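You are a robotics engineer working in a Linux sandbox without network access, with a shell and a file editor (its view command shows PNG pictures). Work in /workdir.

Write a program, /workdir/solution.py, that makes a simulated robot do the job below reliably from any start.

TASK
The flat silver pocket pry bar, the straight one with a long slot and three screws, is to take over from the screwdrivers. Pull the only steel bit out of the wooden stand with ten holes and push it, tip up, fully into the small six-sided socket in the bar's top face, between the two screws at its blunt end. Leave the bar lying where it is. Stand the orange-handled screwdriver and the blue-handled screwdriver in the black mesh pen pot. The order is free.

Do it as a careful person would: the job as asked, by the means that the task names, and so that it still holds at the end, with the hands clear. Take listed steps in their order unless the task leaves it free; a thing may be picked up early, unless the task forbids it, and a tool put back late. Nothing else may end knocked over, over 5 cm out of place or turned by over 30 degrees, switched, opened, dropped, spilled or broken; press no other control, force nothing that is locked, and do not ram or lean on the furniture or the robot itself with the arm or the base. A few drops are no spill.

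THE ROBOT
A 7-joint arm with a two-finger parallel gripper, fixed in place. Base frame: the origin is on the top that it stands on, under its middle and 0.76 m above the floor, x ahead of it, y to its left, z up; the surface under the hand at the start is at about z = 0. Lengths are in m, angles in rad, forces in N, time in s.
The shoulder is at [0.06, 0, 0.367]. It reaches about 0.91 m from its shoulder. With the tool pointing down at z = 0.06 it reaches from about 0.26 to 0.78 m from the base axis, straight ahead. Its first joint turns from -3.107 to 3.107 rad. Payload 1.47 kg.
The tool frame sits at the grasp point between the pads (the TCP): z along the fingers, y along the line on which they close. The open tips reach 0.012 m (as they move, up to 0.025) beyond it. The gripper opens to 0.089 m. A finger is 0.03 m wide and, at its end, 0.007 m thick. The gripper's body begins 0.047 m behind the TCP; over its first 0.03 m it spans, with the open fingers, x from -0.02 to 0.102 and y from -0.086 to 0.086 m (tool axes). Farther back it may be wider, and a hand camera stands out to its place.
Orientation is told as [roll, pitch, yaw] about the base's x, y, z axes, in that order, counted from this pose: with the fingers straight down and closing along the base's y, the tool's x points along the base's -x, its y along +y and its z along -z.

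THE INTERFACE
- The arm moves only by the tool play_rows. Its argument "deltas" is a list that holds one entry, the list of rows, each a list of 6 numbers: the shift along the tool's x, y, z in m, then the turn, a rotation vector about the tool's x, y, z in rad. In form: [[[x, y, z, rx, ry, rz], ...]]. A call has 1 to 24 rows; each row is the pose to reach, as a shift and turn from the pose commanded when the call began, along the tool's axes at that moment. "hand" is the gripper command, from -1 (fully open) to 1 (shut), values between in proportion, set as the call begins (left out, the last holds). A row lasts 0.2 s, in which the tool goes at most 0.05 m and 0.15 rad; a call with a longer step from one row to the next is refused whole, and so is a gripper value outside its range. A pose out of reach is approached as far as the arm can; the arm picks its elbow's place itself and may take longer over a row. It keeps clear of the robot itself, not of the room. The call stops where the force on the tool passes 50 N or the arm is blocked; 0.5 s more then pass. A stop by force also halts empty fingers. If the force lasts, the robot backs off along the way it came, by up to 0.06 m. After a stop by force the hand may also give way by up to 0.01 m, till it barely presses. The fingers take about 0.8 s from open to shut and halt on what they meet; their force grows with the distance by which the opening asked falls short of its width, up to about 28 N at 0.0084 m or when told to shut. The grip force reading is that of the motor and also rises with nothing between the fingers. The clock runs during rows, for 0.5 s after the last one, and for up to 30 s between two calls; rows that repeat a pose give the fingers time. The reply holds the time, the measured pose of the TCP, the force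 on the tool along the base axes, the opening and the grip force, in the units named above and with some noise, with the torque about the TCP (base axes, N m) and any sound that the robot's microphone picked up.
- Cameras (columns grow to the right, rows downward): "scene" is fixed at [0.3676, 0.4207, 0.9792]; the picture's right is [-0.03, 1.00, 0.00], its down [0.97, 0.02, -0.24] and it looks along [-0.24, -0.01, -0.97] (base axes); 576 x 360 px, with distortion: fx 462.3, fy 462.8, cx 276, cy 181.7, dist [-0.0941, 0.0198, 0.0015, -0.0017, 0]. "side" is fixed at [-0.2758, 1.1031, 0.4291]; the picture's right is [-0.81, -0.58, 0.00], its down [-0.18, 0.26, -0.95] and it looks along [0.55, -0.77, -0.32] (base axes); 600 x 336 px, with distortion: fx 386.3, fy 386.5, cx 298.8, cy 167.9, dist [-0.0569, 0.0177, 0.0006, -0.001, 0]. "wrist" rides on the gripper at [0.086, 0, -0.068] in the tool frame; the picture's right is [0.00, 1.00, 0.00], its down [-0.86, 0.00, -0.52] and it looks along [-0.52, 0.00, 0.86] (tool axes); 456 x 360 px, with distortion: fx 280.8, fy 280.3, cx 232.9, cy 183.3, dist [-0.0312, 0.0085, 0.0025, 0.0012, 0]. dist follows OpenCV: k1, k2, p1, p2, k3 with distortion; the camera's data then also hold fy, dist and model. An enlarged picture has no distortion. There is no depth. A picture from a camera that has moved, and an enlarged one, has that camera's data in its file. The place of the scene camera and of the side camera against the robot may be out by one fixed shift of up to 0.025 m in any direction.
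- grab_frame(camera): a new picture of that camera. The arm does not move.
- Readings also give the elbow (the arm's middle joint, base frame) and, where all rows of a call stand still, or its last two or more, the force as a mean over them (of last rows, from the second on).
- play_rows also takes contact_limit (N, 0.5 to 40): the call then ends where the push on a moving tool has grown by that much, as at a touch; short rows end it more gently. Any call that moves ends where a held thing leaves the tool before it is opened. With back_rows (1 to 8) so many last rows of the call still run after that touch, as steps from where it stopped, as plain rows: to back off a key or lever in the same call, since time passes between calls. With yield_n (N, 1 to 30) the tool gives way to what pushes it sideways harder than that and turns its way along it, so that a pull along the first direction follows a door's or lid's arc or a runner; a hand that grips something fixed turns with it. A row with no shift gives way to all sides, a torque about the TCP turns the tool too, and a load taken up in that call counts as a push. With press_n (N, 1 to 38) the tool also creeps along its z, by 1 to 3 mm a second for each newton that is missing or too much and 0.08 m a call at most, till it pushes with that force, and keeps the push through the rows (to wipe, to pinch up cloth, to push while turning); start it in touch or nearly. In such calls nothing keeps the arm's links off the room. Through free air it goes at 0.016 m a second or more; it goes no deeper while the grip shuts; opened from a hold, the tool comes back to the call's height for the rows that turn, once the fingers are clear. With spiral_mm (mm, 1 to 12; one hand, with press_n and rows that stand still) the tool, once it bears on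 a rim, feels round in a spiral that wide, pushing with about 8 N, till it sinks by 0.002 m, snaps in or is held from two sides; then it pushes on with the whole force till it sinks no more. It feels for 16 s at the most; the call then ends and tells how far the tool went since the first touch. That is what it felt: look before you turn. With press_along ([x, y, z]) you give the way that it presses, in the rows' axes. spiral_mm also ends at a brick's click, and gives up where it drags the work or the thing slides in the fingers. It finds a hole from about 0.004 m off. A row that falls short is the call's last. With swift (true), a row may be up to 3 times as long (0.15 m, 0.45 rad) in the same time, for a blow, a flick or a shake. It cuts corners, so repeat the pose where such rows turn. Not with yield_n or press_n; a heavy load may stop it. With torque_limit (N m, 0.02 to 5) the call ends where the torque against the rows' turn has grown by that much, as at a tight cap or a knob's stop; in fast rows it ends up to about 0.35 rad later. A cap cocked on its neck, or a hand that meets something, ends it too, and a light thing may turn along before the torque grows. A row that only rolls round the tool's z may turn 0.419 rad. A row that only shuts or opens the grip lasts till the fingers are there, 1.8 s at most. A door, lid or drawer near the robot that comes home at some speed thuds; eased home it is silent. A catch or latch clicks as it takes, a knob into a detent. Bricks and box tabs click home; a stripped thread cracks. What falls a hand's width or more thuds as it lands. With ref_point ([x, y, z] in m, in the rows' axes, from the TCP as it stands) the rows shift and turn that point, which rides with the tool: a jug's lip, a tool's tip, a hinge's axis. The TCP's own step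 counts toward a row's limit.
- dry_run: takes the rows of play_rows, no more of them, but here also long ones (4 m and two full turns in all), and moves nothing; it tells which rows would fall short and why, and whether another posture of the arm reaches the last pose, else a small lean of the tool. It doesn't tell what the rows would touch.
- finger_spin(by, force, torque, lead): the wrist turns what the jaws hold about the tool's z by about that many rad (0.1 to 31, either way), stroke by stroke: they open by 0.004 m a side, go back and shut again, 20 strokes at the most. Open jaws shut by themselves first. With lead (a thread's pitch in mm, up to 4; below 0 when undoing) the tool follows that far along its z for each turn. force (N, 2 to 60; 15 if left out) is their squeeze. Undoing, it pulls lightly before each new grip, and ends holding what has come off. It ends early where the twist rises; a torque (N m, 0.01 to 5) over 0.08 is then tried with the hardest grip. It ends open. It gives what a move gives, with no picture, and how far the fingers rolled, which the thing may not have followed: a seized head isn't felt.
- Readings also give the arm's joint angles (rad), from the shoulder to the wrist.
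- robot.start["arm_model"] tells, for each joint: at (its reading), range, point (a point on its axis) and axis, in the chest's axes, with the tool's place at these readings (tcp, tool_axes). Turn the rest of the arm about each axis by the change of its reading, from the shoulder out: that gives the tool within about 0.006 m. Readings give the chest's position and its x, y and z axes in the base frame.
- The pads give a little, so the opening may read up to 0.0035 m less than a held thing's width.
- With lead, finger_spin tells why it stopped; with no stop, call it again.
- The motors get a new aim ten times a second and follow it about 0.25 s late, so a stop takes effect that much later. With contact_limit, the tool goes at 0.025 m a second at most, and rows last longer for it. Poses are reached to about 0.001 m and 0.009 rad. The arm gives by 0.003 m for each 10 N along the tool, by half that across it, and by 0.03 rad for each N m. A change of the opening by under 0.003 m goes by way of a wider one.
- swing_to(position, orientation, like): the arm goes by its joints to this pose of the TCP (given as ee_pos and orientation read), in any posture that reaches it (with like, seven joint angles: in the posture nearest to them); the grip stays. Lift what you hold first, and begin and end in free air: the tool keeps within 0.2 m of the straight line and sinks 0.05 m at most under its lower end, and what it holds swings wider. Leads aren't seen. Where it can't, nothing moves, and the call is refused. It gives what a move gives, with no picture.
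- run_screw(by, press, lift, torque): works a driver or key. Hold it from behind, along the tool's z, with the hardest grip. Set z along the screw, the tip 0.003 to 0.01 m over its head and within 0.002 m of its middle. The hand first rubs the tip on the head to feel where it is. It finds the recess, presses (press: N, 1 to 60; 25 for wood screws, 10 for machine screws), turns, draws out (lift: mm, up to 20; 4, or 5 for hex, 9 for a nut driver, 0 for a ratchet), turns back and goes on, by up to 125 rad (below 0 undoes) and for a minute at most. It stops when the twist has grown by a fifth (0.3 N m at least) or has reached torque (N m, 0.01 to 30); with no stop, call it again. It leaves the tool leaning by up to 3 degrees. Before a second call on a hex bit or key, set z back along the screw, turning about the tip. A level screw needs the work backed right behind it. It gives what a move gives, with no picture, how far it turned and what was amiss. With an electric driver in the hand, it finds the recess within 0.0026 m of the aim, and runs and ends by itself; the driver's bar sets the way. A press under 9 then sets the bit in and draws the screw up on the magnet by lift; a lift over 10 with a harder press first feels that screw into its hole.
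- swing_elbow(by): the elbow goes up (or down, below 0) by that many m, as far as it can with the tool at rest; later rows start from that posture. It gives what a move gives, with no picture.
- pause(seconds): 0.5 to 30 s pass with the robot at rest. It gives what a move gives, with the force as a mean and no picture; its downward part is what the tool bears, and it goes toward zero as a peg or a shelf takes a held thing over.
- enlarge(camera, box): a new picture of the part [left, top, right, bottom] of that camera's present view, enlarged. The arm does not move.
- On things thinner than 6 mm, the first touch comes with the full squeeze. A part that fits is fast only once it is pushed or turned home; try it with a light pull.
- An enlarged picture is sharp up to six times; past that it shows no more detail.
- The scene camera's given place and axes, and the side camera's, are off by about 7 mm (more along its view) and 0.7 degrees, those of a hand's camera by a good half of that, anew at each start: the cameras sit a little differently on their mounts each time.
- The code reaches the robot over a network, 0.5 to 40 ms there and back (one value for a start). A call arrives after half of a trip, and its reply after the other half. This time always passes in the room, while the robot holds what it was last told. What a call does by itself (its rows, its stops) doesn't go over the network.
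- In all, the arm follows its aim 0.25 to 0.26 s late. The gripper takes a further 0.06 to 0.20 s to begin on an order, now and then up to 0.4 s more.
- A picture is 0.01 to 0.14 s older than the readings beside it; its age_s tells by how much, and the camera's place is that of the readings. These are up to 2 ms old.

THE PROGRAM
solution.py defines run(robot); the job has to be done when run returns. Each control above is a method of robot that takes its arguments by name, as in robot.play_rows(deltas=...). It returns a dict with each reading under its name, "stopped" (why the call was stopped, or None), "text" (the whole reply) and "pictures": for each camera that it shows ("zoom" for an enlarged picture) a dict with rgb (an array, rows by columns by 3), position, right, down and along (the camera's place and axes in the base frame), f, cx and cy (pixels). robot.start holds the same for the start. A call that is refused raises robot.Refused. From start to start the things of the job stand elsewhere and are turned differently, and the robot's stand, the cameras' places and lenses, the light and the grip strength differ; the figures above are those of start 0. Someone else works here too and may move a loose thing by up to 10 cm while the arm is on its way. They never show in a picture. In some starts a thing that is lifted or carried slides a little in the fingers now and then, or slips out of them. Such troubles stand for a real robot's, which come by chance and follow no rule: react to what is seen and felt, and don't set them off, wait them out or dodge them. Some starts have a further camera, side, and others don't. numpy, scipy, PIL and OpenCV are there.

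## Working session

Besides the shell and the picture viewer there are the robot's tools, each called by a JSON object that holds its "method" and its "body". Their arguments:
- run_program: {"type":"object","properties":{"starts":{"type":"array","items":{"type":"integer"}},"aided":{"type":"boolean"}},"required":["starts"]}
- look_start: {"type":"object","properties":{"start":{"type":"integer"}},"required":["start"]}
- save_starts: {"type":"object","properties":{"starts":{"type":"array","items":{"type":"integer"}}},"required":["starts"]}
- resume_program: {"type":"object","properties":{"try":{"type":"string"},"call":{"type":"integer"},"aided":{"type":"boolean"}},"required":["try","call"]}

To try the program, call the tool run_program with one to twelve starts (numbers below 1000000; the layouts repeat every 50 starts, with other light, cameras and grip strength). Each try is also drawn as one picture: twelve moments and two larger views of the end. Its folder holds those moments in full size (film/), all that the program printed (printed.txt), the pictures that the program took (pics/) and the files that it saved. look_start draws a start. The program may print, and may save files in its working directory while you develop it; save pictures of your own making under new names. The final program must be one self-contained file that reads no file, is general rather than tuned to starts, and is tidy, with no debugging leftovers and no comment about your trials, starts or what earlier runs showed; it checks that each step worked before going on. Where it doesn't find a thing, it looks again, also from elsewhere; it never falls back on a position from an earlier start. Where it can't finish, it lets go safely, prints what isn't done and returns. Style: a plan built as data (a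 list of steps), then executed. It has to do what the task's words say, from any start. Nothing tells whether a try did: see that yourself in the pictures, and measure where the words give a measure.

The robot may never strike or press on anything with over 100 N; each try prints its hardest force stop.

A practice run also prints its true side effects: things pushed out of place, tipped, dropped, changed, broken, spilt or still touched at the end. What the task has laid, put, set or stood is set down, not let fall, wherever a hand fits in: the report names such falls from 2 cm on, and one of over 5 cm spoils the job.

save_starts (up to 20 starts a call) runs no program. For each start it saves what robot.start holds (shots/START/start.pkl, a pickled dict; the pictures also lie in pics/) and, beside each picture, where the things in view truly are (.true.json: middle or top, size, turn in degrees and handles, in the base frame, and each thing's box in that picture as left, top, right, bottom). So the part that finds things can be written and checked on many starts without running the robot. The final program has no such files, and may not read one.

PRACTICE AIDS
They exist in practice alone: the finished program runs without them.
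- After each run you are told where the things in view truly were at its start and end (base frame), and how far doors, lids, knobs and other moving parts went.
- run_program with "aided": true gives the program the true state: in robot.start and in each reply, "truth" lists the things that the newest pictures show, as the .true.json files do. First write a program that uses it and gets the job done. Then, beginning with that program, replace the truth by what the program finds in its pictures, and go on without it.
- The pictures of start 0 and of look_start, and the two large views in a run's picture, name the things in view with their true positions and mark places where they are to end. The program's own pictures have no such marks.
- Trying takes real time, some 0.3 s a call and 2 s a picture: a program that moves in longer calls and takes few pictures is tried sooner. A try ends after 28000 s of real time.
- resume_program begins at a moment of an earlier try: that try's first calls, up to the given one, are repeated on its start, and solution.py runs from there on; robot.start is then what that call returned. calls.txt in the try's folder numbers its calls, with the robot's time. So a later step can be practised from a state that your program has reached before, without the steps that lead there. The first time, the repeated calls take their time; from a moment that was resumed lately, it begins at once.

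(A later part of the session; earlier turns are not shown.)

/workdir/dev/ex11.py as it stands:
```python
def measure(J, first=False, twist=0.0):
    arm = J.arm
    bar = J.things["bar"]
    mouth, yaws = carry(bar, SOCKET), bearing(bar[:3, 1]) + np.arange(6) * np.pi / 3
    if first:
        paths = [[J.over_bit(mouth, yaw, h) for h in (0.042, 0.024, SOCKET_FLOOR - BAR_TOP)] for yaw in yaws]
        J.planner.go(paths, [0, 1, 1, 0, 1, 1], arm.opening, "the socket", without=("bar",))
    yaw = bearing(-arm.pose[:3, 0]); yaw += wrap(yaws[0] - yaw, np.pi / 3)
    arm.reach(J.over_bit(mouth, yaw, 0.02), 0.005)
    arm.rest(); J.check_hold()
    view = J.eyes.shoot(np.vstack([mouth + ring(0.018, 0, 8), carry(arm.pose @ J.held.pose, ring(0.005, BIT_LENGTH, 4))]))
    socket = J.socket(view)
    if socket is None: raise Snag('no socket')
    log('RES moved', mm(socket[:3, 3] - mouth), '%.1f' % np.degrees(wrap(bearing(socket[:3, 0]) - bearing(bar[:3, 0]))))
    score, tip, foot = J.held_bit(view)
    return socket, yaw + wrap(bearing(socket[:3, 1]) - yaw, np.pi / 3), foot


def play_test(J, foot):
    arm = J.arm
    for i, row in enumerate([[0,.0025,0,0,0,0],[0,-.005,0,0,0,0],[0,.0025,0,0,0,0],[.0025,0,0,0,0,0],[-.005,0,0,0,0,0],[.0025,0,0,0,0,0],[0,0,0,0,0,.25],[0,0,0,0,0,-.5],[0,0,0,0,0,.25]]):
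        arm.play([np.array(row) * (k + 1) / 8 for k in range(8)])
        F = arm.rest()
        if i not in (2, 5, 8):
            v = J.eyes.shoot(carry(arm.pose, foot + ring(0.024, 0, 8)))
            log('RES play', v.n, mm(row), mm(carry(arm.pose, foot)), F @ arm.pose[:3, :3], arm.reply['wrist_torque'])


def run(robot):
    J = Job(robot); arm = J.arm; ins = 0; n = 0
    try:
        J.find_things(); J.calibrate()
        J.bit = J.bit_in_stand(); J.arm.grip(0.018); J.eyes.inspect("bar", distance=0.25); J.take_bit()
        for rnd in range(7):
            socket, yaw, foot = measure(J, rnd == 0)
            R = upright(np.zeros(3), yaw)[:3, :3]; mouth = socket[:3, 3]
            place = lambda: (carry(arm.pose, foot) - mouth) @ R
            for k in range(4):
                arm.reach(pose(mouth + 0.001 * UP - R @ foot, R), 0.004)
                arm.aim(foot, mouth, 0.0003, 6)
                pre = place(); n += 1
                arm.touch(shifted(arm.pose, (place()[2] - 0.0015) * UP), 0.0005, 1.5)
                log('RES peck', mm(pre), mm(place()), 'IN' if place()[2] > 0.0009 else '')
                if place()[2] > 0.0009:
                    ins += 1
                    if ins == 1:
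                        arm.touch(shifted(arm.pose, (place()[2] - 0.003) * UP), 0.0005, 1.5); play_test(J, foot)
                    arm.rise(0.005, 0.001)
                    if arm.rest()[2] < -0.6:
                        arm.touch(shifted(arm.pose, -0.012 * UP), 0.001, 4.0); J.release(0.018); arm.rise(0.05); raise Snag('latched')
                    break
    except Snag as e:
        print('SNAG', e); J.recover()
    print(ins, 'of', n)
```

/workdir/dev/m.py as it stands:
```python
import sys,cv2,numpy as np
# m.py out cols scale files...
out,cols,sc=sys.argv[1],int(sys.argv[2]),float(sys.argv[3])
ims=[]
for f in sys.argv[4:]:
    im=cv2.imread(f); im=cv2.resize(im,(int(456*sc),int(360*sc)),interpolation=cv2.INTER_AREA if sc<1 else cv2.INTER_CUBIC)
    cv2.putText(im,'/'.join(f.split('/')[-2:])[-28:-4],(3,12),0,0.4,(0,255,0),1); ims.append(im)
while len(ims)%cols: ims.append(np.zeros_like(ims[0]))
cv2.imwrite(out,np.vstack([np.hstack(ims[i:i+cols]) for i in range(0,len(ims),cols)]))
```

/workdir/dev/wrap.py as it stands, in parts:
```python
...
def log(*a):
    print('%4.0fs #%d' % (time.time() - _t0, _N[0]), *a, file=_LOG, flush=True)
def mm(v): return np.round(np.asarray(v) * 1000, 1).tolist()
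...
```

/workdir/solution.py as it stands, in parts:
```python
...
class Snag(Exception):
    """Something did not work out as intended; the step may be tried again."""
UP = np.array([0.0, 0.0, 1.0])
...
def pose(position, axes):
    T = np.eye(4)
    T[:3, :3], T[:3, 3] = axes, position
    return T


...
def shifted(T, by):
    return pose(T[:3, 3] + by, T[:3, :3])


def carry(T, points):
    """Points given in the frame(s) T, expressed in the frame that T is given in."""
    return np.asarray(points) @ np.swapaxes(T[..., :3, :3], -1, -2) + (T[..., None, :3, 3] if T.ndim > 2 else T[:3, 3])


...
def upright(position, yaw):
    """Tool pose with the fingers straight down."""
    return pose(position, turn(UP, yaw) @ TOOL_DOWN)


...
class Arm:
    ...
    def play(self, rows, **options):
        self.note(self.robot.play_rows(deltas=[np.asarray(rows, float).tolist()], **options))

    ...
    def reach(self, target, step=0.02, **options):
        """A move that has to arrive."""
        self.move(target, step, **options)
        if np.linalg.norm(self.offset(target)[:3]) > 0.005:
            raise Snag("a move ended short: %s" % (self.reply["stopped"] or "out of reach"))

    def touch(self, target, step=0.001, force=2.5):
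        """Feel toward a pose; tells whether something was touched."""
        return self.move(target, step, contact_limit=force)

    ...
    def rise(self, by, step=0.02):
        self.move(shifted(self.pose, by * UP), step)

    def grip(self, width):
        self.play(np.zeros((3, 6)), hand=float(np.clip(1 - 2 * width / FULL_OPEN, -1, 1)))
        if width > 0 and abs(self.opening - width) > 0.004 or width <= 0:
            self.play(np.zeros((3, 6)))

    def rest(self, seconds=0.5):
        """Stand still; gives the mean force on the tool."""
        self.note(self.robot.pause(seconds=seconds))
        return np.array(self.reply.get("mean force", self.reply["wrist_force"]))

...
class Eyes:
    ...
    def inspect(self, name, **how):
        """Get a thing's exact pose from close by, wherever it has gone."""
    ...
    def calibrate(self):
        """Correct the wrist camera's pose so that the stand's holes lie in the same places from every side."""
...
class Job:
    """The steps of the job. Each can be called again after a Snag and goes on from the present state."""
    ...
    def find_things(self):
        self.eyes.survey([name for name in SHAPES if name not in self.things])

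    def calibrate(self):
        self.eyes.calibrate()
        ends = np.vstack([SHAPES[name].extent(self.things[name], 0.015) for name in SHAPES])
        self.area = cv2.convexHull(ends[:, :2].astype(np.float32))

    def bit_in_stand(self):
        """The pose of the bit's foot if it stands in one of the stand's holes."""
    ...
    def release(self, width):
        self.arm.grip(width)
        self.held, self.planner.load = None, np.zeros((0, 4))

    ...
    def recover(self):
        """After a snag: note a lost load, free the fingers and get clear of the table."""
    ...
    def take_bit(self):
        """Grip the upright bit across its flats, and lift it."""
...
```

{"method": "run_program", "body": {"starts": [7,6,9], "aided": true}}

```text
start 7: the program ran to its end; ended at 122 s after 94 calls; force stops 0; side effects: none; picture: runs/019_start7/film.png
truly, at the start (base frame, m): size fifteen star bit middle [0.011, 0.4, 0.023], turned 0.0 degrees; pry bar side socket top [0.147, 0.603, 0.003], turned -92.0 degrees; cross screwdriver middle [0.048, 0.65, 0.011], turned 0.0 degrees; pen pot middle [0.242, 0.312, 0.049], turned -9.0 degrees; flat screwdriver middle [0.266, 0.687, 0.011], turned 109.0 degrees; tip-end screw middle [0.143, 0.501, 0.007], turned -92.0 degrees; cross bit middle [0.144, 0.526, 0.006], turned -92.0 degrees; pry bar cover plate middle [0.146, 0.562, 0.008], turned -92.0 degrees; pocket pry bar middle [0.145, 0.55, 0.004], turned -92.0 degrees; flat bit middle [0.146, 0.561, 0.006], turned -92.0 degrees; notch screw middle [0.147, 0.586, 0.007], turned -92.0 degrees; socket-end screw middle [0.147, 0.611, 0.007], turned -92.0 degrees; wristwatch middle [0.414, 0.41, 0.005], turned -93.0 degrees; bit stand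 middle [0.024, 0.4, 0.01], turned -90.0 degrees; bunch of keys middle [0.434, 0.59, 0.003], turned -60.0 degrees; torch middle [0.504, 0.42, 0.022], turned -86.0 degrees
truly, at the end (base frame, m): size fifteen star bit middle [0.147, 0.603, 0.015], turned -9.0 degrees; pry bar side socket top [0.147, 0.603, 0.003], turned -81.0 degrees; cross screwdriver middle [0.048, 0.65, 0.011], turned 0.0 degrees; pen pot middle [0.242, 0.312, 0.049], turned -9.0 degrees; flat screwdriver middle [0.266, 0.687, 0.011], turned 109.0 degrees; socket-end screw middle [0.146, 0.611, 0.007], turned -81.0 degrees; notch screw middle [0.15, 0.587, 0.007], turned -81.0 degrees; pry bar cover plate middle [0.153, 0.562, 0.008], turned -81.0 degrees; flat bit middle [0.153, 0.561, 0.006], turned -81.0 degrees; pocket pry bar middle [0.155, 0.551, 0.004], turned -81.0 degrees; cross bit middle [0.159, 0.527, 0.006], turned -81.0 degrees; tip-end screw middle [0.162, 0.502, 0.007], turned -81.0 degrees; bit stand middle [0.024, 0.4, 0.01], turned -90.0 degrees; bunch of keys middle [0.434, 0.59, 0.003], turned -60.0 degrees; wristwatch middle [0.414, 0.41, 0.005], turned -93.0 degrees; wallet middle [0.464, 0.72, 0.009], turned -83.0 degrees
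SNAG latched
1 of 1
real 141s, 28 pictures

start 6: the program ran to its end; ended at 126 s after 99 calls; force stops 0; side effects: none; picture: runs/019_start6/film.png
truly, at the start (base frame, m): size fifteen star bit middle [0.44, 0.219, 0.023], turned -45.0 degrees; pry bar side socket top [0.68, 0.266, 0.003], turned -137.0 degrees; cross screwdriver middle [0.583, 0.368, 0.011], turned 119.0 degrees; pen pot middle [0.366, 0.052, 0.049], turned 58.0 degrees; flat screwdriver middle [0.699, 0.139, 0.011], turned -3.0 degrees; threadlocker cap middle [0.534, -0.223, 0.067], turned -125.0 degrees; threadlocker stick middle [0.534, -0.223, 0.034], turned -125.0 degrees; magnetic bit handle middle [0.219, -0.127, 0.011], turned -44.0 degrees; tin lid middle [0.262, -0.332, 0.057], turned -135.0 degrees
truly, at the end (base frame, m): size fifteen star bit middle [0.679, 0.262, 0.021], turned -109.0 degrees; pry bar side socket top [0.68, 0.266, 0.003], turned -144.0 degrees; cross screwdriver middle [0.583, 0.368, 0.011], turned 119.0 degrees; pen pot middle [0.366, 0.052, 0.049], turned 58.0 degrees; flat screwdriver middle [0.699, 0.139, 0.011], turned -3.0 degrees; socket-end screw middle [0.687, 0.271, 0.007], turned -144.0 degrees; notch screw middle [0.667, 0.255, 0.007], turned -144.0 degrees; pry bar cover plate middle [0.647, 0.242, 0.008], turned -144.0 degrees; flat bit middle [0.646, 0.241, 0.006], turned -144.0 degrees; pocket pry bar middle [0.637, 0.235, 0.004], turned -144.0 degrees; cross bit middle [0.618, 0.22, 0.006], turned -144.0 degrees; tip-end screw middle [0.598, 0.206, 0.007], turned -144.0 degrees; bit stand middle [0.45, 0.209, 0.01], turned -135.0 degrees; bunch of keys middle [0.874, 0.054, 0.003], turned -105.0 degrees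; wristwatch middle [0.733, -0.059, 0.005], turned -138.0 degrees; wallet middle [0.987, 0.125, 0.009], turned -128.0 degrees
SNAG latched
1 of 1
real 141s, 26 pictures

start 9: the program ran to its end; ended at 119 s after 92 calls; force stops 0; side effects: none; picture: runs/019_start9/film.png
truly, at the start (base frame, m): size fifteen star bit middle [0.234, 0.261, 0.023], turned -45.0 degrees; pry bar side socket top [0.473, 0.308, 0.003], turned -137.0 degrees; cross screwdriver middle [0.636, 0.386, 0.011], turned -149.0 degrees; pen pot middle [0.409, 0.108, 0.049], turned -120.0 degrees; flat screwdriver middle [0.495, 0.233, 0.011], turned 42.0 degrees; bit stand middle [0.243, 0.252, 0.01], turned -135.0 degrees; cross bit middle [0.417, 0.256, 0.006], turned -137.0 degrees; pry bar cover plate middle [0.444, 0.28, 0.008], turned -137.0 degrees; flat bit middle [0.443, 0.28, 0.006], turned -137.0 degrees; pocket pry bar middle [0.435, 0.272, 0.004], turned -137.0 degrees
truly, at the end (base frame, m): size fifteen star bit middle [0.474, 0.307, 0.015], turned -59.0 degrees; pry bar side socket top [0.474, 0.307, 0.003], turned -132.0 degrees; cross screwdriver middle [0.636, 0.386, 0.011], turned -149.0 degrees; pen pot middle [0.409, 0.108, 0.049], turned -120.0 degrees; flat screwdriver middle [0.495, 0.233, 0.011], turned 42.0 degrees; socket-end screw middle [0.479, 0.313, 0.007], turned -132.0 degrees; notch screw middle [0.464, 0.294, 0.007], turned -132.0 degrees; pry bar cover plate middle [0.447, 0.277, 0.008], turned -132.0 degrees; flat bit middle [0.446, 0.276, 0.006], turned -132.0 degrees; pocket pry bar middle [0.439, 0.268, 0.004], turned -132.0 degrees; cross bit middle [0.423, 0.25, 0.006], turned -132.0 degrees; tip-end screw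 middle [0.406, 0.231, 0.007], turned -132.0 degrees; bit stand middle [0.243, 0.251, 0.01], turned -135.0 degrees; bunch of keys middle [0.667, 0.096, 0.003], turned -105.0 degrees; wristwatch middle [0.526, -0.017, 0.005], turned -138.0 degrees; wallet middle [0.781, 0.167, 0.009], turned -128.0 degrees
SNAG latched
1 of 1
real 136s, 27 pictures
```

```bash
cd /workdir; for s in 7 6 9; do echo "== $s"; grep -E "RES|held bit|SNAG" runs/019_start$s/log.txt | cut -c1-200; tail -12 runs/019_start$s/log.txt | cut -c1-170|head -7; done; python3 dev/m.py dev/v.png 3 1.3 runs/019_start9/v02[2-7].png
```

```text
== 7
  90s #21 held bit 0.52 0.02 [0.4, -0.1, 9.0] [0.4, -0.1, 34.0] phase 0.4
  97s #22 RES moved [0.2, -1.5, 0.0] 0.1
  97s #22 held bit 0.63 0.54 [0.5, -0.4, 9.0] [0.6, -0.4, 34.0] phase 0.6
 102s #22 RES peck [-0.0, -0.2, -0.6] [-0.2, -0.4, 1.0] IN
 107s #23 RES play 23 [0.0, 2.5, 0.0, 0.0, 0.0, 0.0] [146.9, 604.4, 5.4] [ 0.0894149 -0.2539783  0.01     ] [-0.02, -0.01, -0.04]
 110s #24 RES play 24 [0.0, -5.0, 0.0, 0.0, 0.0, 0.0] [146.5, 599.4, 5.6] [0.12543843 0.36419434 0.43072925] [-0.01, 0.01, -0.01]
 117s #25 RES play 25 [2.5, 0.0, 0.0, 0.0, 0.0, 0.0] [143.6, 601.4, 5.9] [0.1487798  0.44410388 0.02088825] [0.02, -0.04, -0.04]
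 120s #26 RES play 26 [-5.0, 0.0, 0.0, 0.0, 0.0, 0.0] [149.1, 601.3, 5.5] [ 0.10874913  0.19606403 -0.21939125] [0.02, 0.02, 0.02]
 127s #27 RES play 27 [0.0, 0.0, 0.0, 0.0, 0.0, 250.0] [146.5, 601.6, 6.8] [-0.26513195 -0.3781946  -2.59053544] [-0.03, 0.04, 0.01]
 131s #28 RES play 28 [0.0, 0.0, 0.0, 0.0, 0.0, -500.0] [147.6, 601.6, 6.4] [-0.01789616  0.03714468  0.04      ] [-0.01, 0.0, -0.04]
 139s #28 SNAG latched
 131s #28 RES play 28 [0.0, 0.0, 0.0, 0.0, 0.0, -500.0] [147.6, 601.6, 6.4] [-0.01789616  0.03714468  0.04      ] [-0.01, 0.0, -0.04]
 132s #28    play_rows {} t=108.4 [147.9, 602.3, 39.8] w=5.5 F [0.4, -0.4, -1.1] 
 133s #28    pause {} t=109.4 [148.3, 602.1, 39.8] w=5.5 F [-0.26, 0.5, -0.03] 
 135s #28    play_rows {} t=111.2 [147.8, 602.8, 44.7] w=5.5 F [0.4, -0.4, -1.7] 
 136s #28    pause {} t=112.2 [147.8, 602.8, 44.7] w=5.5 F [0.04, 0.08, -1.02] 
 138s #28    play_rows {'contact_limit': 4.0} t=115.1 [148.0, 602.7, 37.7] w=5.5 F [-0.5, 0.8, 0.3] stopped in row 12: the force on the tool changed by as much as was ask
 139s #28    play_rows {'hand': 0.5955056179775281} t=116.4 [147.7, 601.6, 37.6] w=17.8 F [0.1, -0.14, 0.23] 
== 6
  87s #19 held bit 0.47 0.02 [1.0, -0.2, 9.5] [1.0, -0.2, 34.5] phase 2.0
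  95s #20 RES moved [-0.7, -0.7, 0.0] -0.2
  95s #20 held bit 0.67 0.85 [0.8, 0.3, 9.5] [1.0, 0.3, 34.5] phase 1.6
 102s #20 RES peck [-0.3, 0.2, -0.0] [0.7, -0.2, 1.0] IN
 107s #21 RES play 21 [0.0, 2.5, 0.0, 0.0, 0.0, 0.0] [678.3, 264.1, 7.1] [ 0.1713095  -1.05123426 -2.4764611 ] [-0.01, -0.07, -0.01]
 111s #22 RES play 22 [0.0, -5.0, 0.0, 0.0, 0.0, 0.0] [681.7, 266.5, 7.0] [ 0.04140284 -0.01571495  0.06032285] [0.04, -0.01, 0.03]
 117s #23 RES play 23 [2.5, 0.0, 0.0, 0.0, 0.0, 0.0] [681.5, 262.5, 7.0] [ 0.00258681 -0.46005964  0.02093876] [0.01, -0.01, 0.02]
 121s #24 RES play 24 [-5.0, 0.0, 0.0, 0.0, 0.0, 0.0] [678.2, 267.6, 6.4] [-0.0939146  -0.06003557 -0.0705392 ] [-0.02, 0.0, 0.03]
 127s #25 RES play 25 [0.0, 0.0, 0.0, 0.0, 0.0, 250.0] [679.8, 265.4, 7.4] [ 0.32799835  0.09652228 -2.37934876] [-0.02, 0.01, 0.05]
 132s #26 RES play 26 [0.0, 0.0, 0.0, 0.0, 0.0, -500.0] [680.9, 265.6, 7.5] [-0.5191943  -0.05016985 -2.49134909] [0.05, 0.04, -0.02]
 139s #26 SNAG latched
 132s #26 RES play 26 [0.0, 0.0, 0.0, 0.0, 0.0, -500.0] [680.9, 265.6, 7.5] [-0.5191943  -0.05016985 -2.49134909] [0.05, 0.04, -0.02]
 133s #26    play_rows {} t=113.5 [679.5, 267.6, 41.1] w=5.7 F [0.0, 0.8, -0.2] 
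 134s #26    pause {} t=114.5 [679.5, 267.6, 41.1] w=5.7 F [0.2, -0.24, -0.09] 
 136s #26    play_rows {} t=116.3 [679.4, 267.1, 46.6] w=5.7 F [0.6, 0.2, -1.0] 
 137s #26    pause {} t=117.3 [679.2, 267.0, 46.3] w=5.7 F [0.46, -0.06, -0.89] 
 138s #26    play_rows {'contact_limit': 4.0} t=119.3 [679.9, 267.3, 44.7] w=5.7 F [-0.9, -0.2, 0.6] stopped in row 7: the force on the tool changed by as much as was ask
 139s #26    play_rows {'hand': 0.5955056179775281} t=120.8 [679.6, 266.4, 44.6] w=18.0 F [0.02, 0.21, 0.19] 
== 9
  85s #20 held bit 0.43 0.02 [0.1, 0.1, 10.2] [0.1, 0.1, 35.2] phase 0.6
  93s #21 RES moved [-1.1, -0.7, 0.0] 0.1
  93s #21 held bit 0.60 0.74 [0.0, -0.2, 10.2] [0.1, 0.1, 35.2] phase 0.6
  97s #21 RES peck [0.2, -0.0, -0.1] [0.9, 0.7, 1.3] IN
 103s #22 RES play 22 [0.0, 2.5, 0.0, 0.0, 0.0, 0.0] [472.1, 305.7, 6.9] [ 0.1115443  -0.00394513  0.30056997] [0.01, -0.02, -0.02]
 107s #23 RES play 23 [0.0, -5.0, 0.0, 0.0, 0.0, 0.0] [475.7, 309.3, 7.1] [0.25595449 0.03220554 0.02121566] [0.01, 0.02, 0.0]
 113s #24 RES play 24 [2.5, 0.0, 0.0, 0.0, 0.0, 0.0] [475.5, 306.1, 8.0] [-0.00181019  0.32587402  0.14934138] [0.03, 0.01, -0.02]
 116s #25 RES play 25 [-5.0, 0.0, 0.0, 0.0, 0.0, 0.0] [472.0, 308.8, 8.1] [ 0.01826221 -0.41815572  0.06092849] [-0.01, -0.02, 0.0]
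 123s #26 RES play 26 [0.0, 0.0, 0.0, 0.0, 0.0, 250.0] [474.5, 307.4, 7.6] [ 0.17745511 -0.17734604 -0.24911456] [-0.01, 0.01, 0.02]
 127s #27 RES play 27 [0.0, 0.0, 0.0, 0.0, 0.0, -500.0] [473.9, 306.9, 7.6] [-0.24742176  0.01243777  0.8382886 ] [0.0, -0.03, -0.03]
 134s #27 SNAG latched
 127s #27 RES play 27 [0.0, 0.0, 0.0, 0.0, 0.0, -500.0] [473.9, 306.9, 7.6] [-0.24742176  0.01243777  0.8382886 ] [0.0, -0.03, -0.03]
 129s #27    play_rows {} t=105.9 [473.9, 307.3, 43.3] w=5.7 F [-0.4, -0.9, 1.1] 
 129s #27    pause {} t=107.0 [473.9, 307.3, 43.0] w=5.7 F [-0.72, -0.31, 1.11] 
 130s #27    play_rows {} t=108.7 [473.4, 307.0, 47.5] w=5.7 F [-1.1, -0.4, -1.9] 
 132s #27    pause {} t=109.7 [473.4, 307.1, 47.5] w=5.7 F [-0.13, -0.32, -1.06] 
 133s #27    play_rows {'contact_limit': 4.0} t=111.9 [473.6, 307.5, 42.1] w=5.7 F [0.6, 0.2, -0.2] stopped in row 9: the force on the tool changed by as much as was aske
 134s #27    play_rows {'hand': 0.5955056179775281} t=113.4 [473.6, 307.5, 42.1] w=18.0 F [-0.14, 0.06, -0.22] 
```

View /workdir/dev/v.png

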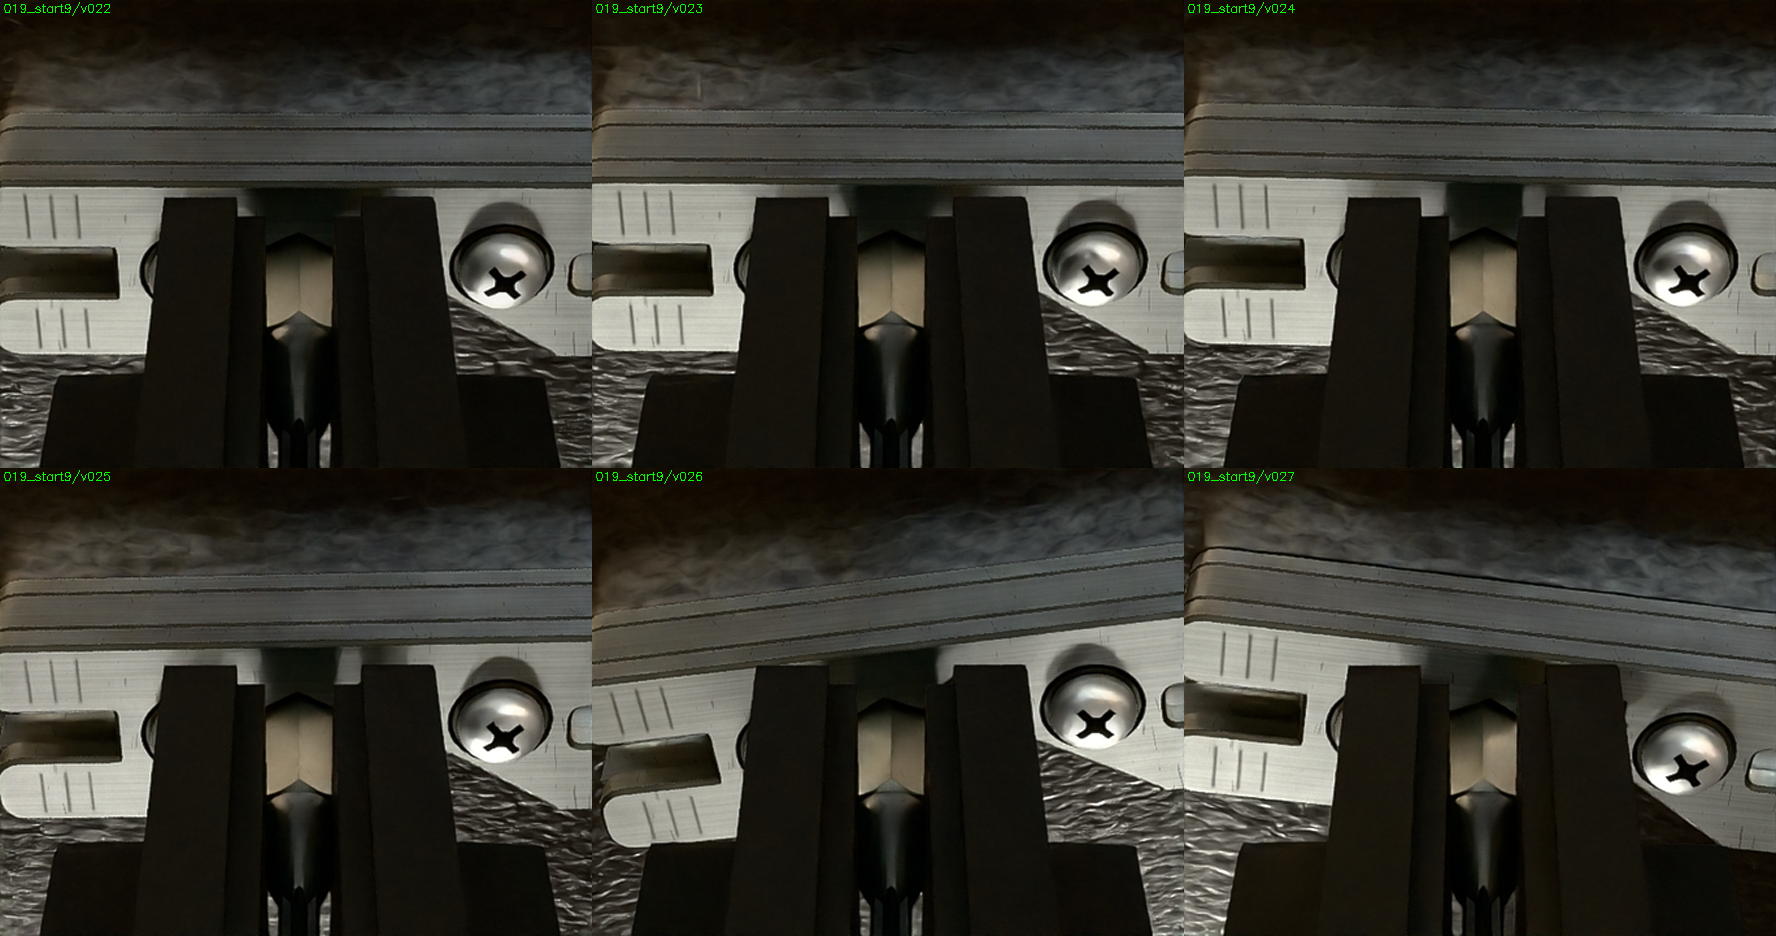

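```bash
cd /workdir; python3 - <<'EOF'
s=open('dev/ex11.py').read()
i=s.index('def play_test'); 
s=s[:i].replace('0.02), 0.005)','0.018), 0.005)')+'''def run(robot):
    J = Job(robot); arm = J.arm; ins = 0; n = 0
    try:
        J.find_things(); J.calibrate()
        J.bit = J.bit_in_stand(); J.arm.grip(0.018); J.eyes.inspect("bar", distance=0.25); J.take_bit()
        for rnd in range(10):
            socket, yaw, foot = measure(J, rnd == 0)
            R = upright(np.zeros(3), yaw)[:3, :3]; mouth = socket[:3, 3]
            place = lambda: (carry(arm.pose, foot) - mouth) @ R
            arm.reach(pose(mouth + 0.002 * UP - R @ foot, R), 0.004)
            for k in range(2):
                for i in range(10):
                    miss = -place() - [0, 0, 0.0007]
                    if np.linalg.norm(miss[:2]) < 0.00025 and miss[2] < 0.0005: break
                    arm.play([np.r_[0.7 * miss, 0, 0, 0]] * 2)
                    log('AIM', mm(place()), arm.joints.tolist())
                pre = place(); n += 1
                arm.touch(shifted(arm.pose, (place()[2] - 0.0016) * UP), 0.0005, 1.5)
                log('RES peck', i, mm(pre), mm(place()), 'IN' if place()[2] > 0.0009 else '')
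                if place()[2] > 0.0009:
                    ins += 1
                    arm.rise(0.008, 0.001)
                    if arm.rest()[2] < -0.6:
                        arm.touch(shifted(arm.pose, -0.016 * UP), 0.001, 4.0); J.release(0.018); arm.rise(0.05); raise Snag('latched')
                    break
                arm.rise(0.001)
    except Snag as e:
        print('SNAG', e); J.recover()
    print(ins, 'of', n)
'''
open('dev/ex12.py','w').write(s)
EOF
cat src/[0-5]*.py dev/ex12.py dev/wrap.py > solution.py
```

```text
(no output)
```

{"method": "run_program", "body": {"starts": [0,1,2,3,8], "aided": true}}

```text
start 0: the program ran to its end; ended at 247 s after 228 calls; force stops 0; side effects: bit t15 is still touched; picture: runs/020_start0/film.png
truly, at the start (base frame, m): size fifteen star bit middle [0.081, 0.4, 0.023], turned 0.0 degrees; pry bar side socket top [0.217, 0.603, 0.003], turned -92.0 degrees; cross screwdriver middle [0.149, 0.638, 0.011], turned 81.0 degrees; pen pot middle [0.306, 0.411, 0.049], turned 83.0 degrees; flat screwdriver middle [0.318, 0.696, 0.011], turned 60.0 degrees; bit stand middle [0.094, 0.4, 0.01], turned -90.0 degrees; cross bit middle [0.214, 0.526, 0.006], turned -92.0 degrees; pry bar cover plate middle [0.216, 0.562, 0.008], turned -92.0 degrees; pocket pry bar middle [0.215, 0.55, 0.004], turned -92.0 degrees; flat bit middle [0.216, 0.561, 0.006], turned -92.0 degrees
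truly, at the end (base frame, m): size fifteen star bit middle [0.218, 0.602, 0.023], turned -22.0 degrees; pry bar side socket top [0.218, 0.602, 0.003], turned -93.0 degrees; cross screwdriver middle [0.149, 0.638, 0.011], turned 81.0 degrees; pen pot middle [0.306, 0.411, 0.049], turned 83.0 degrees; flat screwdriver middle [0.318, 0.696, 0.011], turned 60.0 degrees; socket-end screw middle [0.219, 0.61, 0.007], turned -93.0 degrees; notch screw middle [0.218, 0.586, 0.007], turned -93.0 degrees; pry bar cover plate middle [0.216, 0.561, 0.008], turned -93.0 degrees; flat bit middle [0.216, 0.56, 0.006], turned -93.0 degrees; pocket pry bar middle [0.216, 0.549, 0.004], turned -93.0 degrees; cross bit middle [0.215, 0.525, 0.006], turned -93.0 degrees; tip-end screw middle [0.213, 0.5, 0.007], turned -93.0 degrees; bit stand middle [0.094, 0.4, 0.01], turned -90.0 degrees; bunch of keys middle [0.504, 0.59, 0.003], turned -60.0 degrees; wristwatch middle [0.484, 0.41, 0.005], turned -93.0 degrees; wallet middle [0.534, 0.72, 0.009], turned -83.0 degrees
2 of 19
real 240s, 31 pictures

start 1: the program ran to its end; ended at 238 s after 228 calls; force stops 0; side effects: bit t15 is still touched; picture: runs/020_start1/film.png
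truly, at the start (base frame, m): pry bar side socket top [0.338, 0.553, 0.003], turned -92.0 degrees; cross screwdriver middle [0.172, 0.51, 0.011], turned 168.0 degrees; pen pot middle [0.387, 0.319, 0.049], turned -141.0 degrees; flat screwdriver middle [0.456, 0.481, 0.011], turned 78.0 degrees; threadlocker cap middle [0.535, 0.17, 0.067], turned -80.0 degrees; threadlocker stick middle [0.535, 0.17, 0.034], turned -80.0 degrees; bit stand middle [0.216, 0.35, 0.01], turned -90.0 degrees; cross bit middle [0.335, 0.476, 0.006], turned -92.0 degrees
truly, at the end (base frame, m): size fifteen star bit middle [0.337, 0.551, 0.023], turned 166.0 degrees; pry bar side socket top [0.337, 0.551, 0.003], turned -92.0 degrees; cross screwdriver middle [0.172, 0.51, 0.011], turned 168.0 degrees; pen pot middle [0.387, 0.319, 0.049], turned -141.0 degrees; flat screwdriver middle [0.456, 0.481, 0.011], turned 78.0 degrees; socket-end screw middle [0.338, 0.559, 0.007], turned -92.0 degrees; notch screw middle [0.338, 0.534, 0.007], turned -92.0 degrees; pry bar cover plate middle [0.336, 0.51, 0.008], turned -92.0 degrees; flat bit middle [0.336, 0.509, 0.006], turned -92.0 degrees; pocket pry bar middle [0.336, 0.498, 0.004], turned -92.0 degrees; cross bit middle [0.335, 0.474, 0.006], turned -92.0 degrees; tip-end screw middle [0.334, 0.449, 0.007], turned -92.0 degrees; bit stand middle [0.217, 0.35, 0.01], turned -90.0 degrees; bunch of keys middle [0.626, 0.54, 0.003], turned -60.0 degrees; wristwatch middle [0.606, 0.36, 0.005], turned -93.0 degrees; wallet middle [0.656, 0.67, 0.009], turned -83.0 degrees
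0 of 20
real 232s, 29 pictures

start 2: the program ran to its end; ended at 285 s after 270 calls; force stops 0; side effects: bit t15 is still touched; picture: runs/020_start2/film.png
truly, at the start (base frame, m): pry bar side socket top [0.193, 0.653, 0.003], turned -92.0 degrees; cross screwdriver middle [0.138, 0.713, 0.011], turned -90.0 degrees; pen pot middle [0.275, 0.525, 0.049], turned -37.0 degrees; flat screwdriver middle [0.286, 0.749, 0.011], turned 81.0 degrees; bit stand middle [0.07, 0.45, 0.01], turned -90.0 degrees
truly, at the end (base frame, m): size fifteen star bit middle [0.192, 0.649, 0.023], turned 157.0 degrees; pry bar side socket top [0.191, 0.649, 0.003], turned -91.0 degrees; cross screwdriver middle [0.138, 0.713, 0.011], turned -90.0 degrees; pen pot middle [0.275, 0.525, 0.049], turned -37.0 degrees; flat screwdriver middle [0.286, 0.749, 0.011], turned 81.0 degrees; socket-end screw middle [0.191, 0.657, 0.007], turned -91.0 degrees; notch screw middle [0.192, 0.633, 0.007], turned -91.0 degrees; pry bar cover plate middle [0.191, 0.608, 0.008], turned -91.0 degrees; flat bit middle [0.191, 0.607, 0.006], turned -91.0 degrees; pocket pry bar middle [0.191, 0.596, 0.004], turned -91.0 degrees; cross bit middle [0.191, 0.572, 0.006], turned -91.0 degrees; tip-end screw middle [0.19, 0.547, 0.007], turned -91.0 degrees; bit stand middle [0.07, 0.45, 0.01], turned -90.0 degrees; bunch of keys middle [0.48, 0.64, 0.003], turned -60.0 degrees; wristwatch middle [0.46, 0.46, 0.005], turned -93.0 degrees; wallet middle [0.51, 0.77, 0.009], turned -83.0 degrees
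1 of 20
real 257s, 29 pictures

start 3: the program ran to its end; ended at 262 s after 251 calls; force stops 0; side effects: bit t15 is still touched; picture: runs/020_start3/film.png
truly, at the start (base frame, m): pry bar side socket top [0.207, 0.553, 0.003], turned -92.0 degrees; cross screwdriver middle [0.141, 0.645, 0.011], turned -76.0 degrees; pen pot middle [0.334, 0.254, 0.049], turned -167.0 degrees; flat screwdriver middle [0.363, 0.432, 0.011], turned 117.0 degrees; threadlocker cap middle [0.535, 0.17, 0.067], turned -80.0 degrees; threadlocker stick middle [0.535, 0.17, 0.034], turned -80.0 degrees; wristwatch middle [0.475, 0.36, 0.005], turned -93.0 degrees; torch middle [0.565, 0.37, 0.022], turned -86.0 degrees
truly, at the end (base frame, m): size fifteen star bit middle [0.207, 0.553, 0.023], turned -35.0 degrees; pry bar side socket top [0.207, 0.552, 0.003], turned -92.0 degrees; cross screwdriver middle [0.141, 0.645, 0.011], turned -76.0 degrees; pen pot middle [0.334, 0.254, 0.049], turned -167.0 degrees; flat screwdriver middle [0.363, 0.432, 0.011], turned 117.0 degrees; socket-end screw middle [0.208, 0.561, 0.007], turned -92.0 degrees; notch screw middle [0.207, 0.536, 0.007], turned -92.0 degrees; pry bar cover plate middle [0.206, 0.512, 0.008], turned -92.0 degrees; flat bit middle [0.206, 0.511, 0.006], turned -92.0 degrees; pocket pry bar middle [0.205, 0.5, 0.004], turned -92.0 degrees; cross bit middle [0.204, 0.476, 0.006], turned -92.0 degrees; tip-end screw middle [0.203, 0.451, 0.007], turned -92.0 degrees; bit stand middle [0.085, 0.35, 0.01], turned -90.0 degrees; bunch of keys middle [0.495, 0.54, 0.003], turned -60.0 degrees; wristwatch middle [0.475, 0.36, 0.005], turned -93.0 degrees; wallet middle [0.525, 0.67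, 0.009], turned -83.0 degrees
2 of 18
real 248s, 29 pictures

start 8: the program ran to its end; ended at 309 s after 294 calls; force stops 0; side effects: bit t15 is still touched; picture: runs/020_start8/film.png
truly, at the start (base frame, m): size fifteen star bit middle [0.023, 0.35, 0.023], turned 0.0 degrees; pry bar side socket top [0.159, 0.553, 0.003], turned -92.0 degrees; cross screwdriver middle [0.199, 0.66, 0.011], turned 146.0 degrees; pen pot middle [0.244, 0.256, 0.049], turned -81.0 degrees; flat screwdriver middle [0.294, 0.452, 0.011], turned -128.0 degrees; bit stand middle [0.036, 0.35, 0.01], turned -90.0 degrees; cross bit middle [0.156, 0.476, 0.006], turned -92.0 degrees; pocket pry bar middle [0.157, 0.5, 0.004], turned -92.0 degrees; pry bar cover plate middle [0.158, 0.512, 0.008], turned -92.0 degrees; flat bit middle [0.158, 0.511, 0.006], turned -92.0 degrees
truly, at the end (base frame, m): size fifteen star bit middle [0.159, 0.551, 0.023], turned 11.0 degrees; pry bar side socket top [0.16, 0.552, 0.003], turned -93.0 degrees; cross screwdriver middle [0.199, 0.66, 0.011], turned 146.0 degrees; pen pot middle [0.244, 0.256, 0.049], turned -81.0 degrees; flat screwdriver middle [0.294, 0.452, 0.011], turned -128.0 degrees; socket-end screw middle [0.16, 0.561, 0.007], turned -93.0 degrees; notch screw middle [0.16, 0.536, 0.007], turned -93.0 degrees; pry bar cover plate middle [0.158, 0.512, 0.008], turned -93.0 degrees; flat bit middle [0.158, 0.51, 0.006], turned -93.0 degrees; pocket pry bar middle [0.157, 0.5, 0.004], turned -93.0 degrees; cross bit middle [0.156, 0.476, 0.006], turned -93.0 degrees; tip-end screw middle [0.155, 0.451, 0.007], turned -93.0 degrees; bit stand middle [0.036, 0.35, 0.01], turned -90.0 degrees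; bunch of keys middle [0.446, 0.54, 0.003], turned -60.0 degrees; wristwatch middle [0.426, 0.36, 0.005], turned -93.0 degrees; wallet middle [0.476, 0.67, 0.009], turned -83.0 degrees
1 of 20
real 268s, 29 pictures
```

```bash
cd /workdir; for s in 0 1 2 3 8; do echo "== $s"; grep -E "RES peck" runs/020_start$s/log.txt | sed 's/.*peck //; s/,//g' | tr '\n' ';' ; echo; grep "held bit" runs/020_start$s/log.txt | head -4 | cut -c10-; done; grep AIM runs/020_start8/log.txt | head -24 | cut -c10-
```

```text
== 0
9 [-0.1 0.2 -0.5] [-0.2 0.2 1.5] IN;3 [0.1 0.1 0.1] [0.2 -0.2 0.2] ;1 [0.2 0.0 -0.8] [0.3 -0.3 -0.1] ;1 [0.1 0.0 -1.0] [0.3 -0.1 0.2] ;0 [0.1 0.0 -0.9] [0.3 -0.3 0.1] ;9 [0.8 -0.1 -1.5] [0.0 -1.0 0.1] ;0 [0.2 -0.1 -0.9] [0.3 -0.2 0.0] ;9 [-0.3 -0.2 -0.7] [-0.1 -0.4 0.1] ;9 [-0.2 0.4 -0.4] [0.0 -0.8 0.0] ;7 [-0.1 -0.2 -1.1] [-0.3 -0.3 0.1] ;4 [-0.2 -0.1 -0.5] [0.8 0.1 1.7] IN;4 [-0.1 0.2 -1.0] [0.0 -0.1 0.0] ;0 [0.1 -0.2 -0.8] [-0.1 -0.2 0.1] ;7 [-0.1 0.2 -0.9] [0.0 0.0 0.2] ;0 [-0.2 0.1 -0.8] [-0.2 -0.3 0.1] ;8 [-0.0 -0.1 -0.5] [0.1 0.0 0.3] ;0 [0.1 0.1 -0.8] [0.2 -0.4 0.1] ;9 [-0.3 -0.2 -0.1] [-0.3 -0.4 -0.1] ;9 [0.1 -0.1 -0.7] [-0.1 -0.4 -0.1] ;
 held bit 0.43 0.02 [0.3, 0.2, 10.2] [0.3, 0.2, 35.2] phase -1.2
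 held bit 0.54 0.85 [0.5, 0.1, 10.2] [0.9, 0.1, 35.2] phase -1.5
 held bit 0.56 0.79 [0.7, -0.1, 10.2] [1.0, -0.2, 35.2] phase -0.4
 held bit 0.57 0.82 [0.9, 0.3, 10.2] [1.2, 0.1, 35.2] phase -0.7
== 1
4 [0.2 -0.0 -0.9] [0.1 -0.0 0.0] ;0 [0.2 -0.0 -0.9] [0.2 -0.0 0.1] ;3 [0.1 -0.2 -0.6] [-0.6 -0.4 0.1] ;9 [-0.5 0.2 -0.2] [-0.5 0.1 0.0] ;4 [-0.1 -0.0 -1.2] [0.0 -0.0 0.0] ;0 [0.1 0.1 -1.0] [0.2 -0.0 0.1] ;6 [0.0 -0.2 -0.4] [0.1 -0.3 0.0] ;0 [0.0 -0.2 -0.8] [-1.1 0.4 0.0] ;1 [-0.0 -0.0 -0.3] [0.4 0.4 0.2] ;9 [-0.5 -0.6 -0.1] [-0.4 -0.8 0.0] ;3 [-0.0 0.1 -1.0] [-0.0 0.1 0.0] ;0 [-0.0 0.1 0.0] [-0.7 0.5 0.0] ;5 [-0.2 -0.1 -0.8] [-0.3 -0.3 0.0] ;9 [0.2 1.0 -1.2] [-0.6 0.5 0.1] ;9 [-0.6 0.1 -0.4] [-0.3 -0.2 0.1] ;9 [0.1 -0.4 -0.6] [0.2 -0.5 0.0] ;9 [-0.3 -0.3 -0.9] [-0.1 -0.0 0.0] ;0 [-0.2 0.1 -1.0] [0.1 -0.2 0.0] ;9 [0.2 -0.5 -0.9] [-0.1 -0.2 0.1] ;0 [-0.2 -0.1 -1.0] [-0.1 -0.3 0.1] ;
 held bit 0.44 0.02 [-0.0, 0.7, 10.3] [-0.0, 0.7, 35.3] phase 1.5
 held bit 0.71 0.70 [-0.0, 0.3, 10.3] [0.3, 0.0, 35.3] phase 3.8
 held bit 0.71 0.49 [0.1, 0.3, 10.3] [0.4, 0.1, 35.3] phase 3.3
 held bit 0.67 0.63 [-0.4, 0.1, 10.3] [0.1, -0.0, 35.3] phase 4.5
== 2
9 [0.1 0.2 -0.7] [0.1 -0.0 0.0] ;0 [-0.1 0.1 -1.0] [-0.0 0.7 1.8] IN;9 [-0.1 -0.3 -0.1] [-0.2 -0.2 -0.1] ;9 [-0.5 -0.2 -0.0] [-0.9 0.2 0.8] ;9 [-0.2 0.6 -0.3] [-0.2 0.6 -0.3] ;9 [-0.4 0.5 -0.1] [0.7 0.1 -0.2] ;9 [0.7 -0.3 -1.1] [-0.3 0.3 -0.2] ;9 [-0.5 0.1 -0.6] [-0.5 0.2 -0.3] ;2 [0.2 -0.1 -0.5] [0.1 0.1 -0.3] ;9 [-0.8 -0.3 -1.1] [-1.0 -0.0 -0.2] ;3 [0.2 0.0 -0.8] [0.2 0.5 -0.2] ;7 [-0.0 0.2 -0.3] [0.5 -0.2 -0.1] ;5 [-0.0 0.1 -0.7] [-0.1 0.3 -0.4] ;3 [0.2 -0.0 -0.2] [-0.0 -0.5 -0.2] ;7 [-0.1 -0.0 -1.1] [-0.1 0.4 0.0] ;9 [0.3 0.1 -1.4] [0.6 0.2 -0.3] ;7 [-0.2 -0.0 -0.3] [-0.2 -0.0 -0.3] ;1 [-0.2 -0.0 -0.3] [-0.2 0.4 -0.3] ;6 [-0.2 0.1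 0.0] [-0.4 0.1 0.0] ;9 [-0.4 0.0 -0.8] [-0.2 0.0 -0.2] ;
 held bit 0.42 0.02 [0.4, 0.4, 10.0] [0.4, 0.4, 35.0] phase -3.6
 held bit 0.62 0.53 [0.8, 0.8, 10.0] [0.7, 0.7, 35.0] phase -5.4
 held bit 0.63 0.61 [0.4, 1.0, 10.0] [0.3, 0.7, 35.0] phase -4.3
 held bit 0.68 0.62 [1.0, 0.7, 10.0] [0.8, 0.6, 35.0] phase -4.7
== 3
9 [0.0 -0.2 -0.1] [-0.1 -0.3 -0.0] ;9 [0.6 0.5 -1.0] [0.6 0.0 -0.1] ;2 [-0.2 0.1 -0.6] [-0.4 -0.0 -0.3] ;3 [0.0 0.0 -0.3] [0.0 -0.1 -0.3] ;9 [-0.0 -0.1 -0.7] [-0.3 -0.6 0.0] ;7 [0.2 -0.0 -0.2] [0.4 -0.1 -0.2] ;9 [-0.0 0.1 -0.4] [-0.7 0.3 2.1] IN;3 [0.1 -0.1 0.1] [0.3 -0.3 1.0] IN;9 [-0.5 -0.8 -0.9] [-0.4 0.2 -0.2] ;9 [0.3 -0.3 -0.7] [-0.1 -0.3 -0.1] ;8 [0.2 0.1 -0.6] [0.1 -0.0 -0.3] ;0 [0.2 -0.1 -1.0] [-0.9 0.3 -0.2] ;9 [-0.8 -0.5 -1.1] [-0.7 -0.4 -0.2] ;9 [-0.1 -0.3 -0.7] [-0.0 -0.4 -0.3] ;0 [0.1 0.1 -1.1] [0.0 0.1 0.1] ;4 [0.1 0.0 -0.3] [0.2 -0.1 -0.1] ;7 [0.2 0.1 -0.5] [0.2 -0.0 0.0] ;1 [0.2 -0.0 -0.9] [0.3 -0.6 -0.3] ;
 held bit 0.44 0.02 [-0.6, 0.5, 10.0] [-0.6, 0.5, 35.0] phase -1.7
 held bit 0.59 0.86 [-0.4, 0.6, 10.0] [-0.3, 0.4, 35.0] phase -0.6
 held bit 0.73 0.87 [-0.4, 0.6, 10.0] [-0.3, 0.3, 35.0] phase -2.1
 held bit 0.68 0.84 [-0.6, 0.3, 10.0] [-0.5, 0.1, 35.0] phase -2.5
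== 8
5 [-0.1 -0.2 -0.3] [-0.2 -0.2 0.2] ;9 [-0.2 0.3 -0.7] [-0.1 0.1 0.3] ;9 [-0.4 -0.1 -1.0] [-0.5 -0.5 0.3] ;9 [-0.5 -0.3 -1.0] [-0.4 -0.1 0.2] ;9 [-1.0 0.7 -0.3] [-0.6 0.2 0.2] ;2 [0.1 -0.1 -0.7] [-0.2 0.1 0.5] ;9 [-0.7 -0.1 -0.8] [0.2 -0.9 0.3] ;4 [0.1 0.1 -0.4] [0.2 0.5 0.1] ;3 [0.2 -0.0 -0.2] [0.2 -0.1 0.1] ;9 [-0.5 -0.1 -1.6] [0.6 -0.7 0.1] ;9 [-0.8 0.1 -1.2] [0.3 -0.0 0.3] ;9 [0.2 0.2 -0.0] [-0.2 0.2 0.1] ;9 [0.7 -0.7 -0.3] [0.0 0.4 0.2] ;9 [-0.2 -0.4 -0.7] [0.1 0.6 -0.0] ;9 [0.5 0.1 -0.7] [0.0 0.1 0.5] ;3 [0.2 -0.1 -0.3] [1.3 -0.6 0.1] ;3 [-0.1 -0.1 -1.0] [-0.4 -0.4 0.1] ;9 [-0.4 -0.2 -0.2] [-0.4 -0.3 2.4] IN;9 [-0.4 -0.5 -1.5] [-0.3 -0.5 -0.0] ;9 [-0.4 1.0 -0.6] [-1.0 0.9 -0.0] ;
 held bit 0.59 0.02 [-0.5, 0.3, 10.4] [-0.5, 0.3, 35.4] phase 0.3
 held bit 0.67 0.87 [-0.8, 0.0, 10.4] [-0.6, -0.0, 35.4] phase -0.6
 held bit 0.66 0.83 [-0.4, 0.4, 10.4] [-0.3, 0.2, 35.4] phase 0.1
 held bit 0.65 0.84 [-0.6, -0.0, 10.4] [-0.4, -0.1, 35.4] phase -0.9
 AIM [-0.2, -0.3, -1.2] [1.4, 0.759, -0.009, 1.827, 0.012, 0.555, 1.417]
 AIM [0.4, 0.8, -1.0] [1.4, 0.757, -0.009, 1.833, 0.012, 0.553, 1.417]
 AIM [-0.1, -0.4, -1.4] [1.4, 0.759, -0.009, 1.827, 0.012, 0.555, 1.417]
 AIM [-1.1, 0.1, -1.2] [1.401, 0.757, -0.009, 1.831, 0.012, 0.555, 1.419]
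 AIM [-0.1, -0.2, -0.3] [1.4, 0.763, -0.009, 1.827, 0.012, 0.553, 1.417]
 AIM [-0.2, -0.4, -0.5] [1.4, 0.761, -0.009, 1.827, 0.012, 0.555, 1.417]
 AIM [-0.2, -0.4, -0.5] [1.4, 0.761, -0.009, 1.827, 0.012, 0.555, 1.417]
 AIM [-0.2, -0.4, -0.5] [1.4, 0.761, -0.009, 1.827, 0.012, 0.555, 1.417]
 AIM [0.3, 0.7, -0.6] [1.4, 0.759, -0.009, 1.831, 0.012, 0.553, 1.417]
 AIM [-0.1, -0.7, -0.6] [1.4, 0.761, -0.009, 1.827, 0.012, 0.555, 1.417]
 AIM [-0.9, 0.8, -0.5] [1.401, 0.757, -0.009, 1.833, 0.012, 0.552, 1.419]
 AIM [0.4, 0.3, -1.8] [1.4, 0.757, -0.009, 1.831, 0.012, 0.555, 1.417]
 AIM [-0.1, -0.6, -0.6] [1.4, 0.761, -0.009, 1.826, 0.012, 0.555, 1.419]
 AIM [-0.1, -0.5, -0.6] [1.4, 0.761, -0.009, 1.826, 0.012, 0.555, 1.419]
 AIM [-0.2, 0.3, -0.7] [1.401, 0.759, -0.009, 1.829, 0.012, 0.553, 1.419]
 AIM [0.8, 0.6, -1.9] [1.4, 0.756, -0.009, 1.831, 0.01, 0.555, 1.417]
 AIM [0.8, 0.2, -0.5] [1.4, 0.761, -0.009, 1.829, 0.01, 0.553, 1.417]
 AIM [-0.3, 0.7, -0.2] [1.401, 0.759, -0.009, 1.831, 0.01, 0.552, 1.419]
 AIM [-0.4, -0.2, -0.2] [1.401, 0.761, -0.009, 1.827, 0.01, 0.555, 1.421]
 AIM [0.7, -0.6, -1.5] [1.4, 0.761, -0.009, 1.826, 0.01, 0.557, 1.419]
 AIM [-0.1, 0.6, -0.2] [1.401, 0.759, -0.009, 1.831, 0.01, 0.552, 1.419]
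 AIM [-0.0, 0.5, -0.2] [1.401, 0.759, -0.007, 1.831, 0.01, 0.552, 1.419]
 AIM [0.4, -0.8, -0.1] [1.4, 0.763, -0.007, 1.824, 0.01, 0.555, 1.419]
 AIM [-0.4, -0.0, -0.9] [1.401, 0.759, -0.009, 1.827, 0.01, 0.555, 1.421]
```

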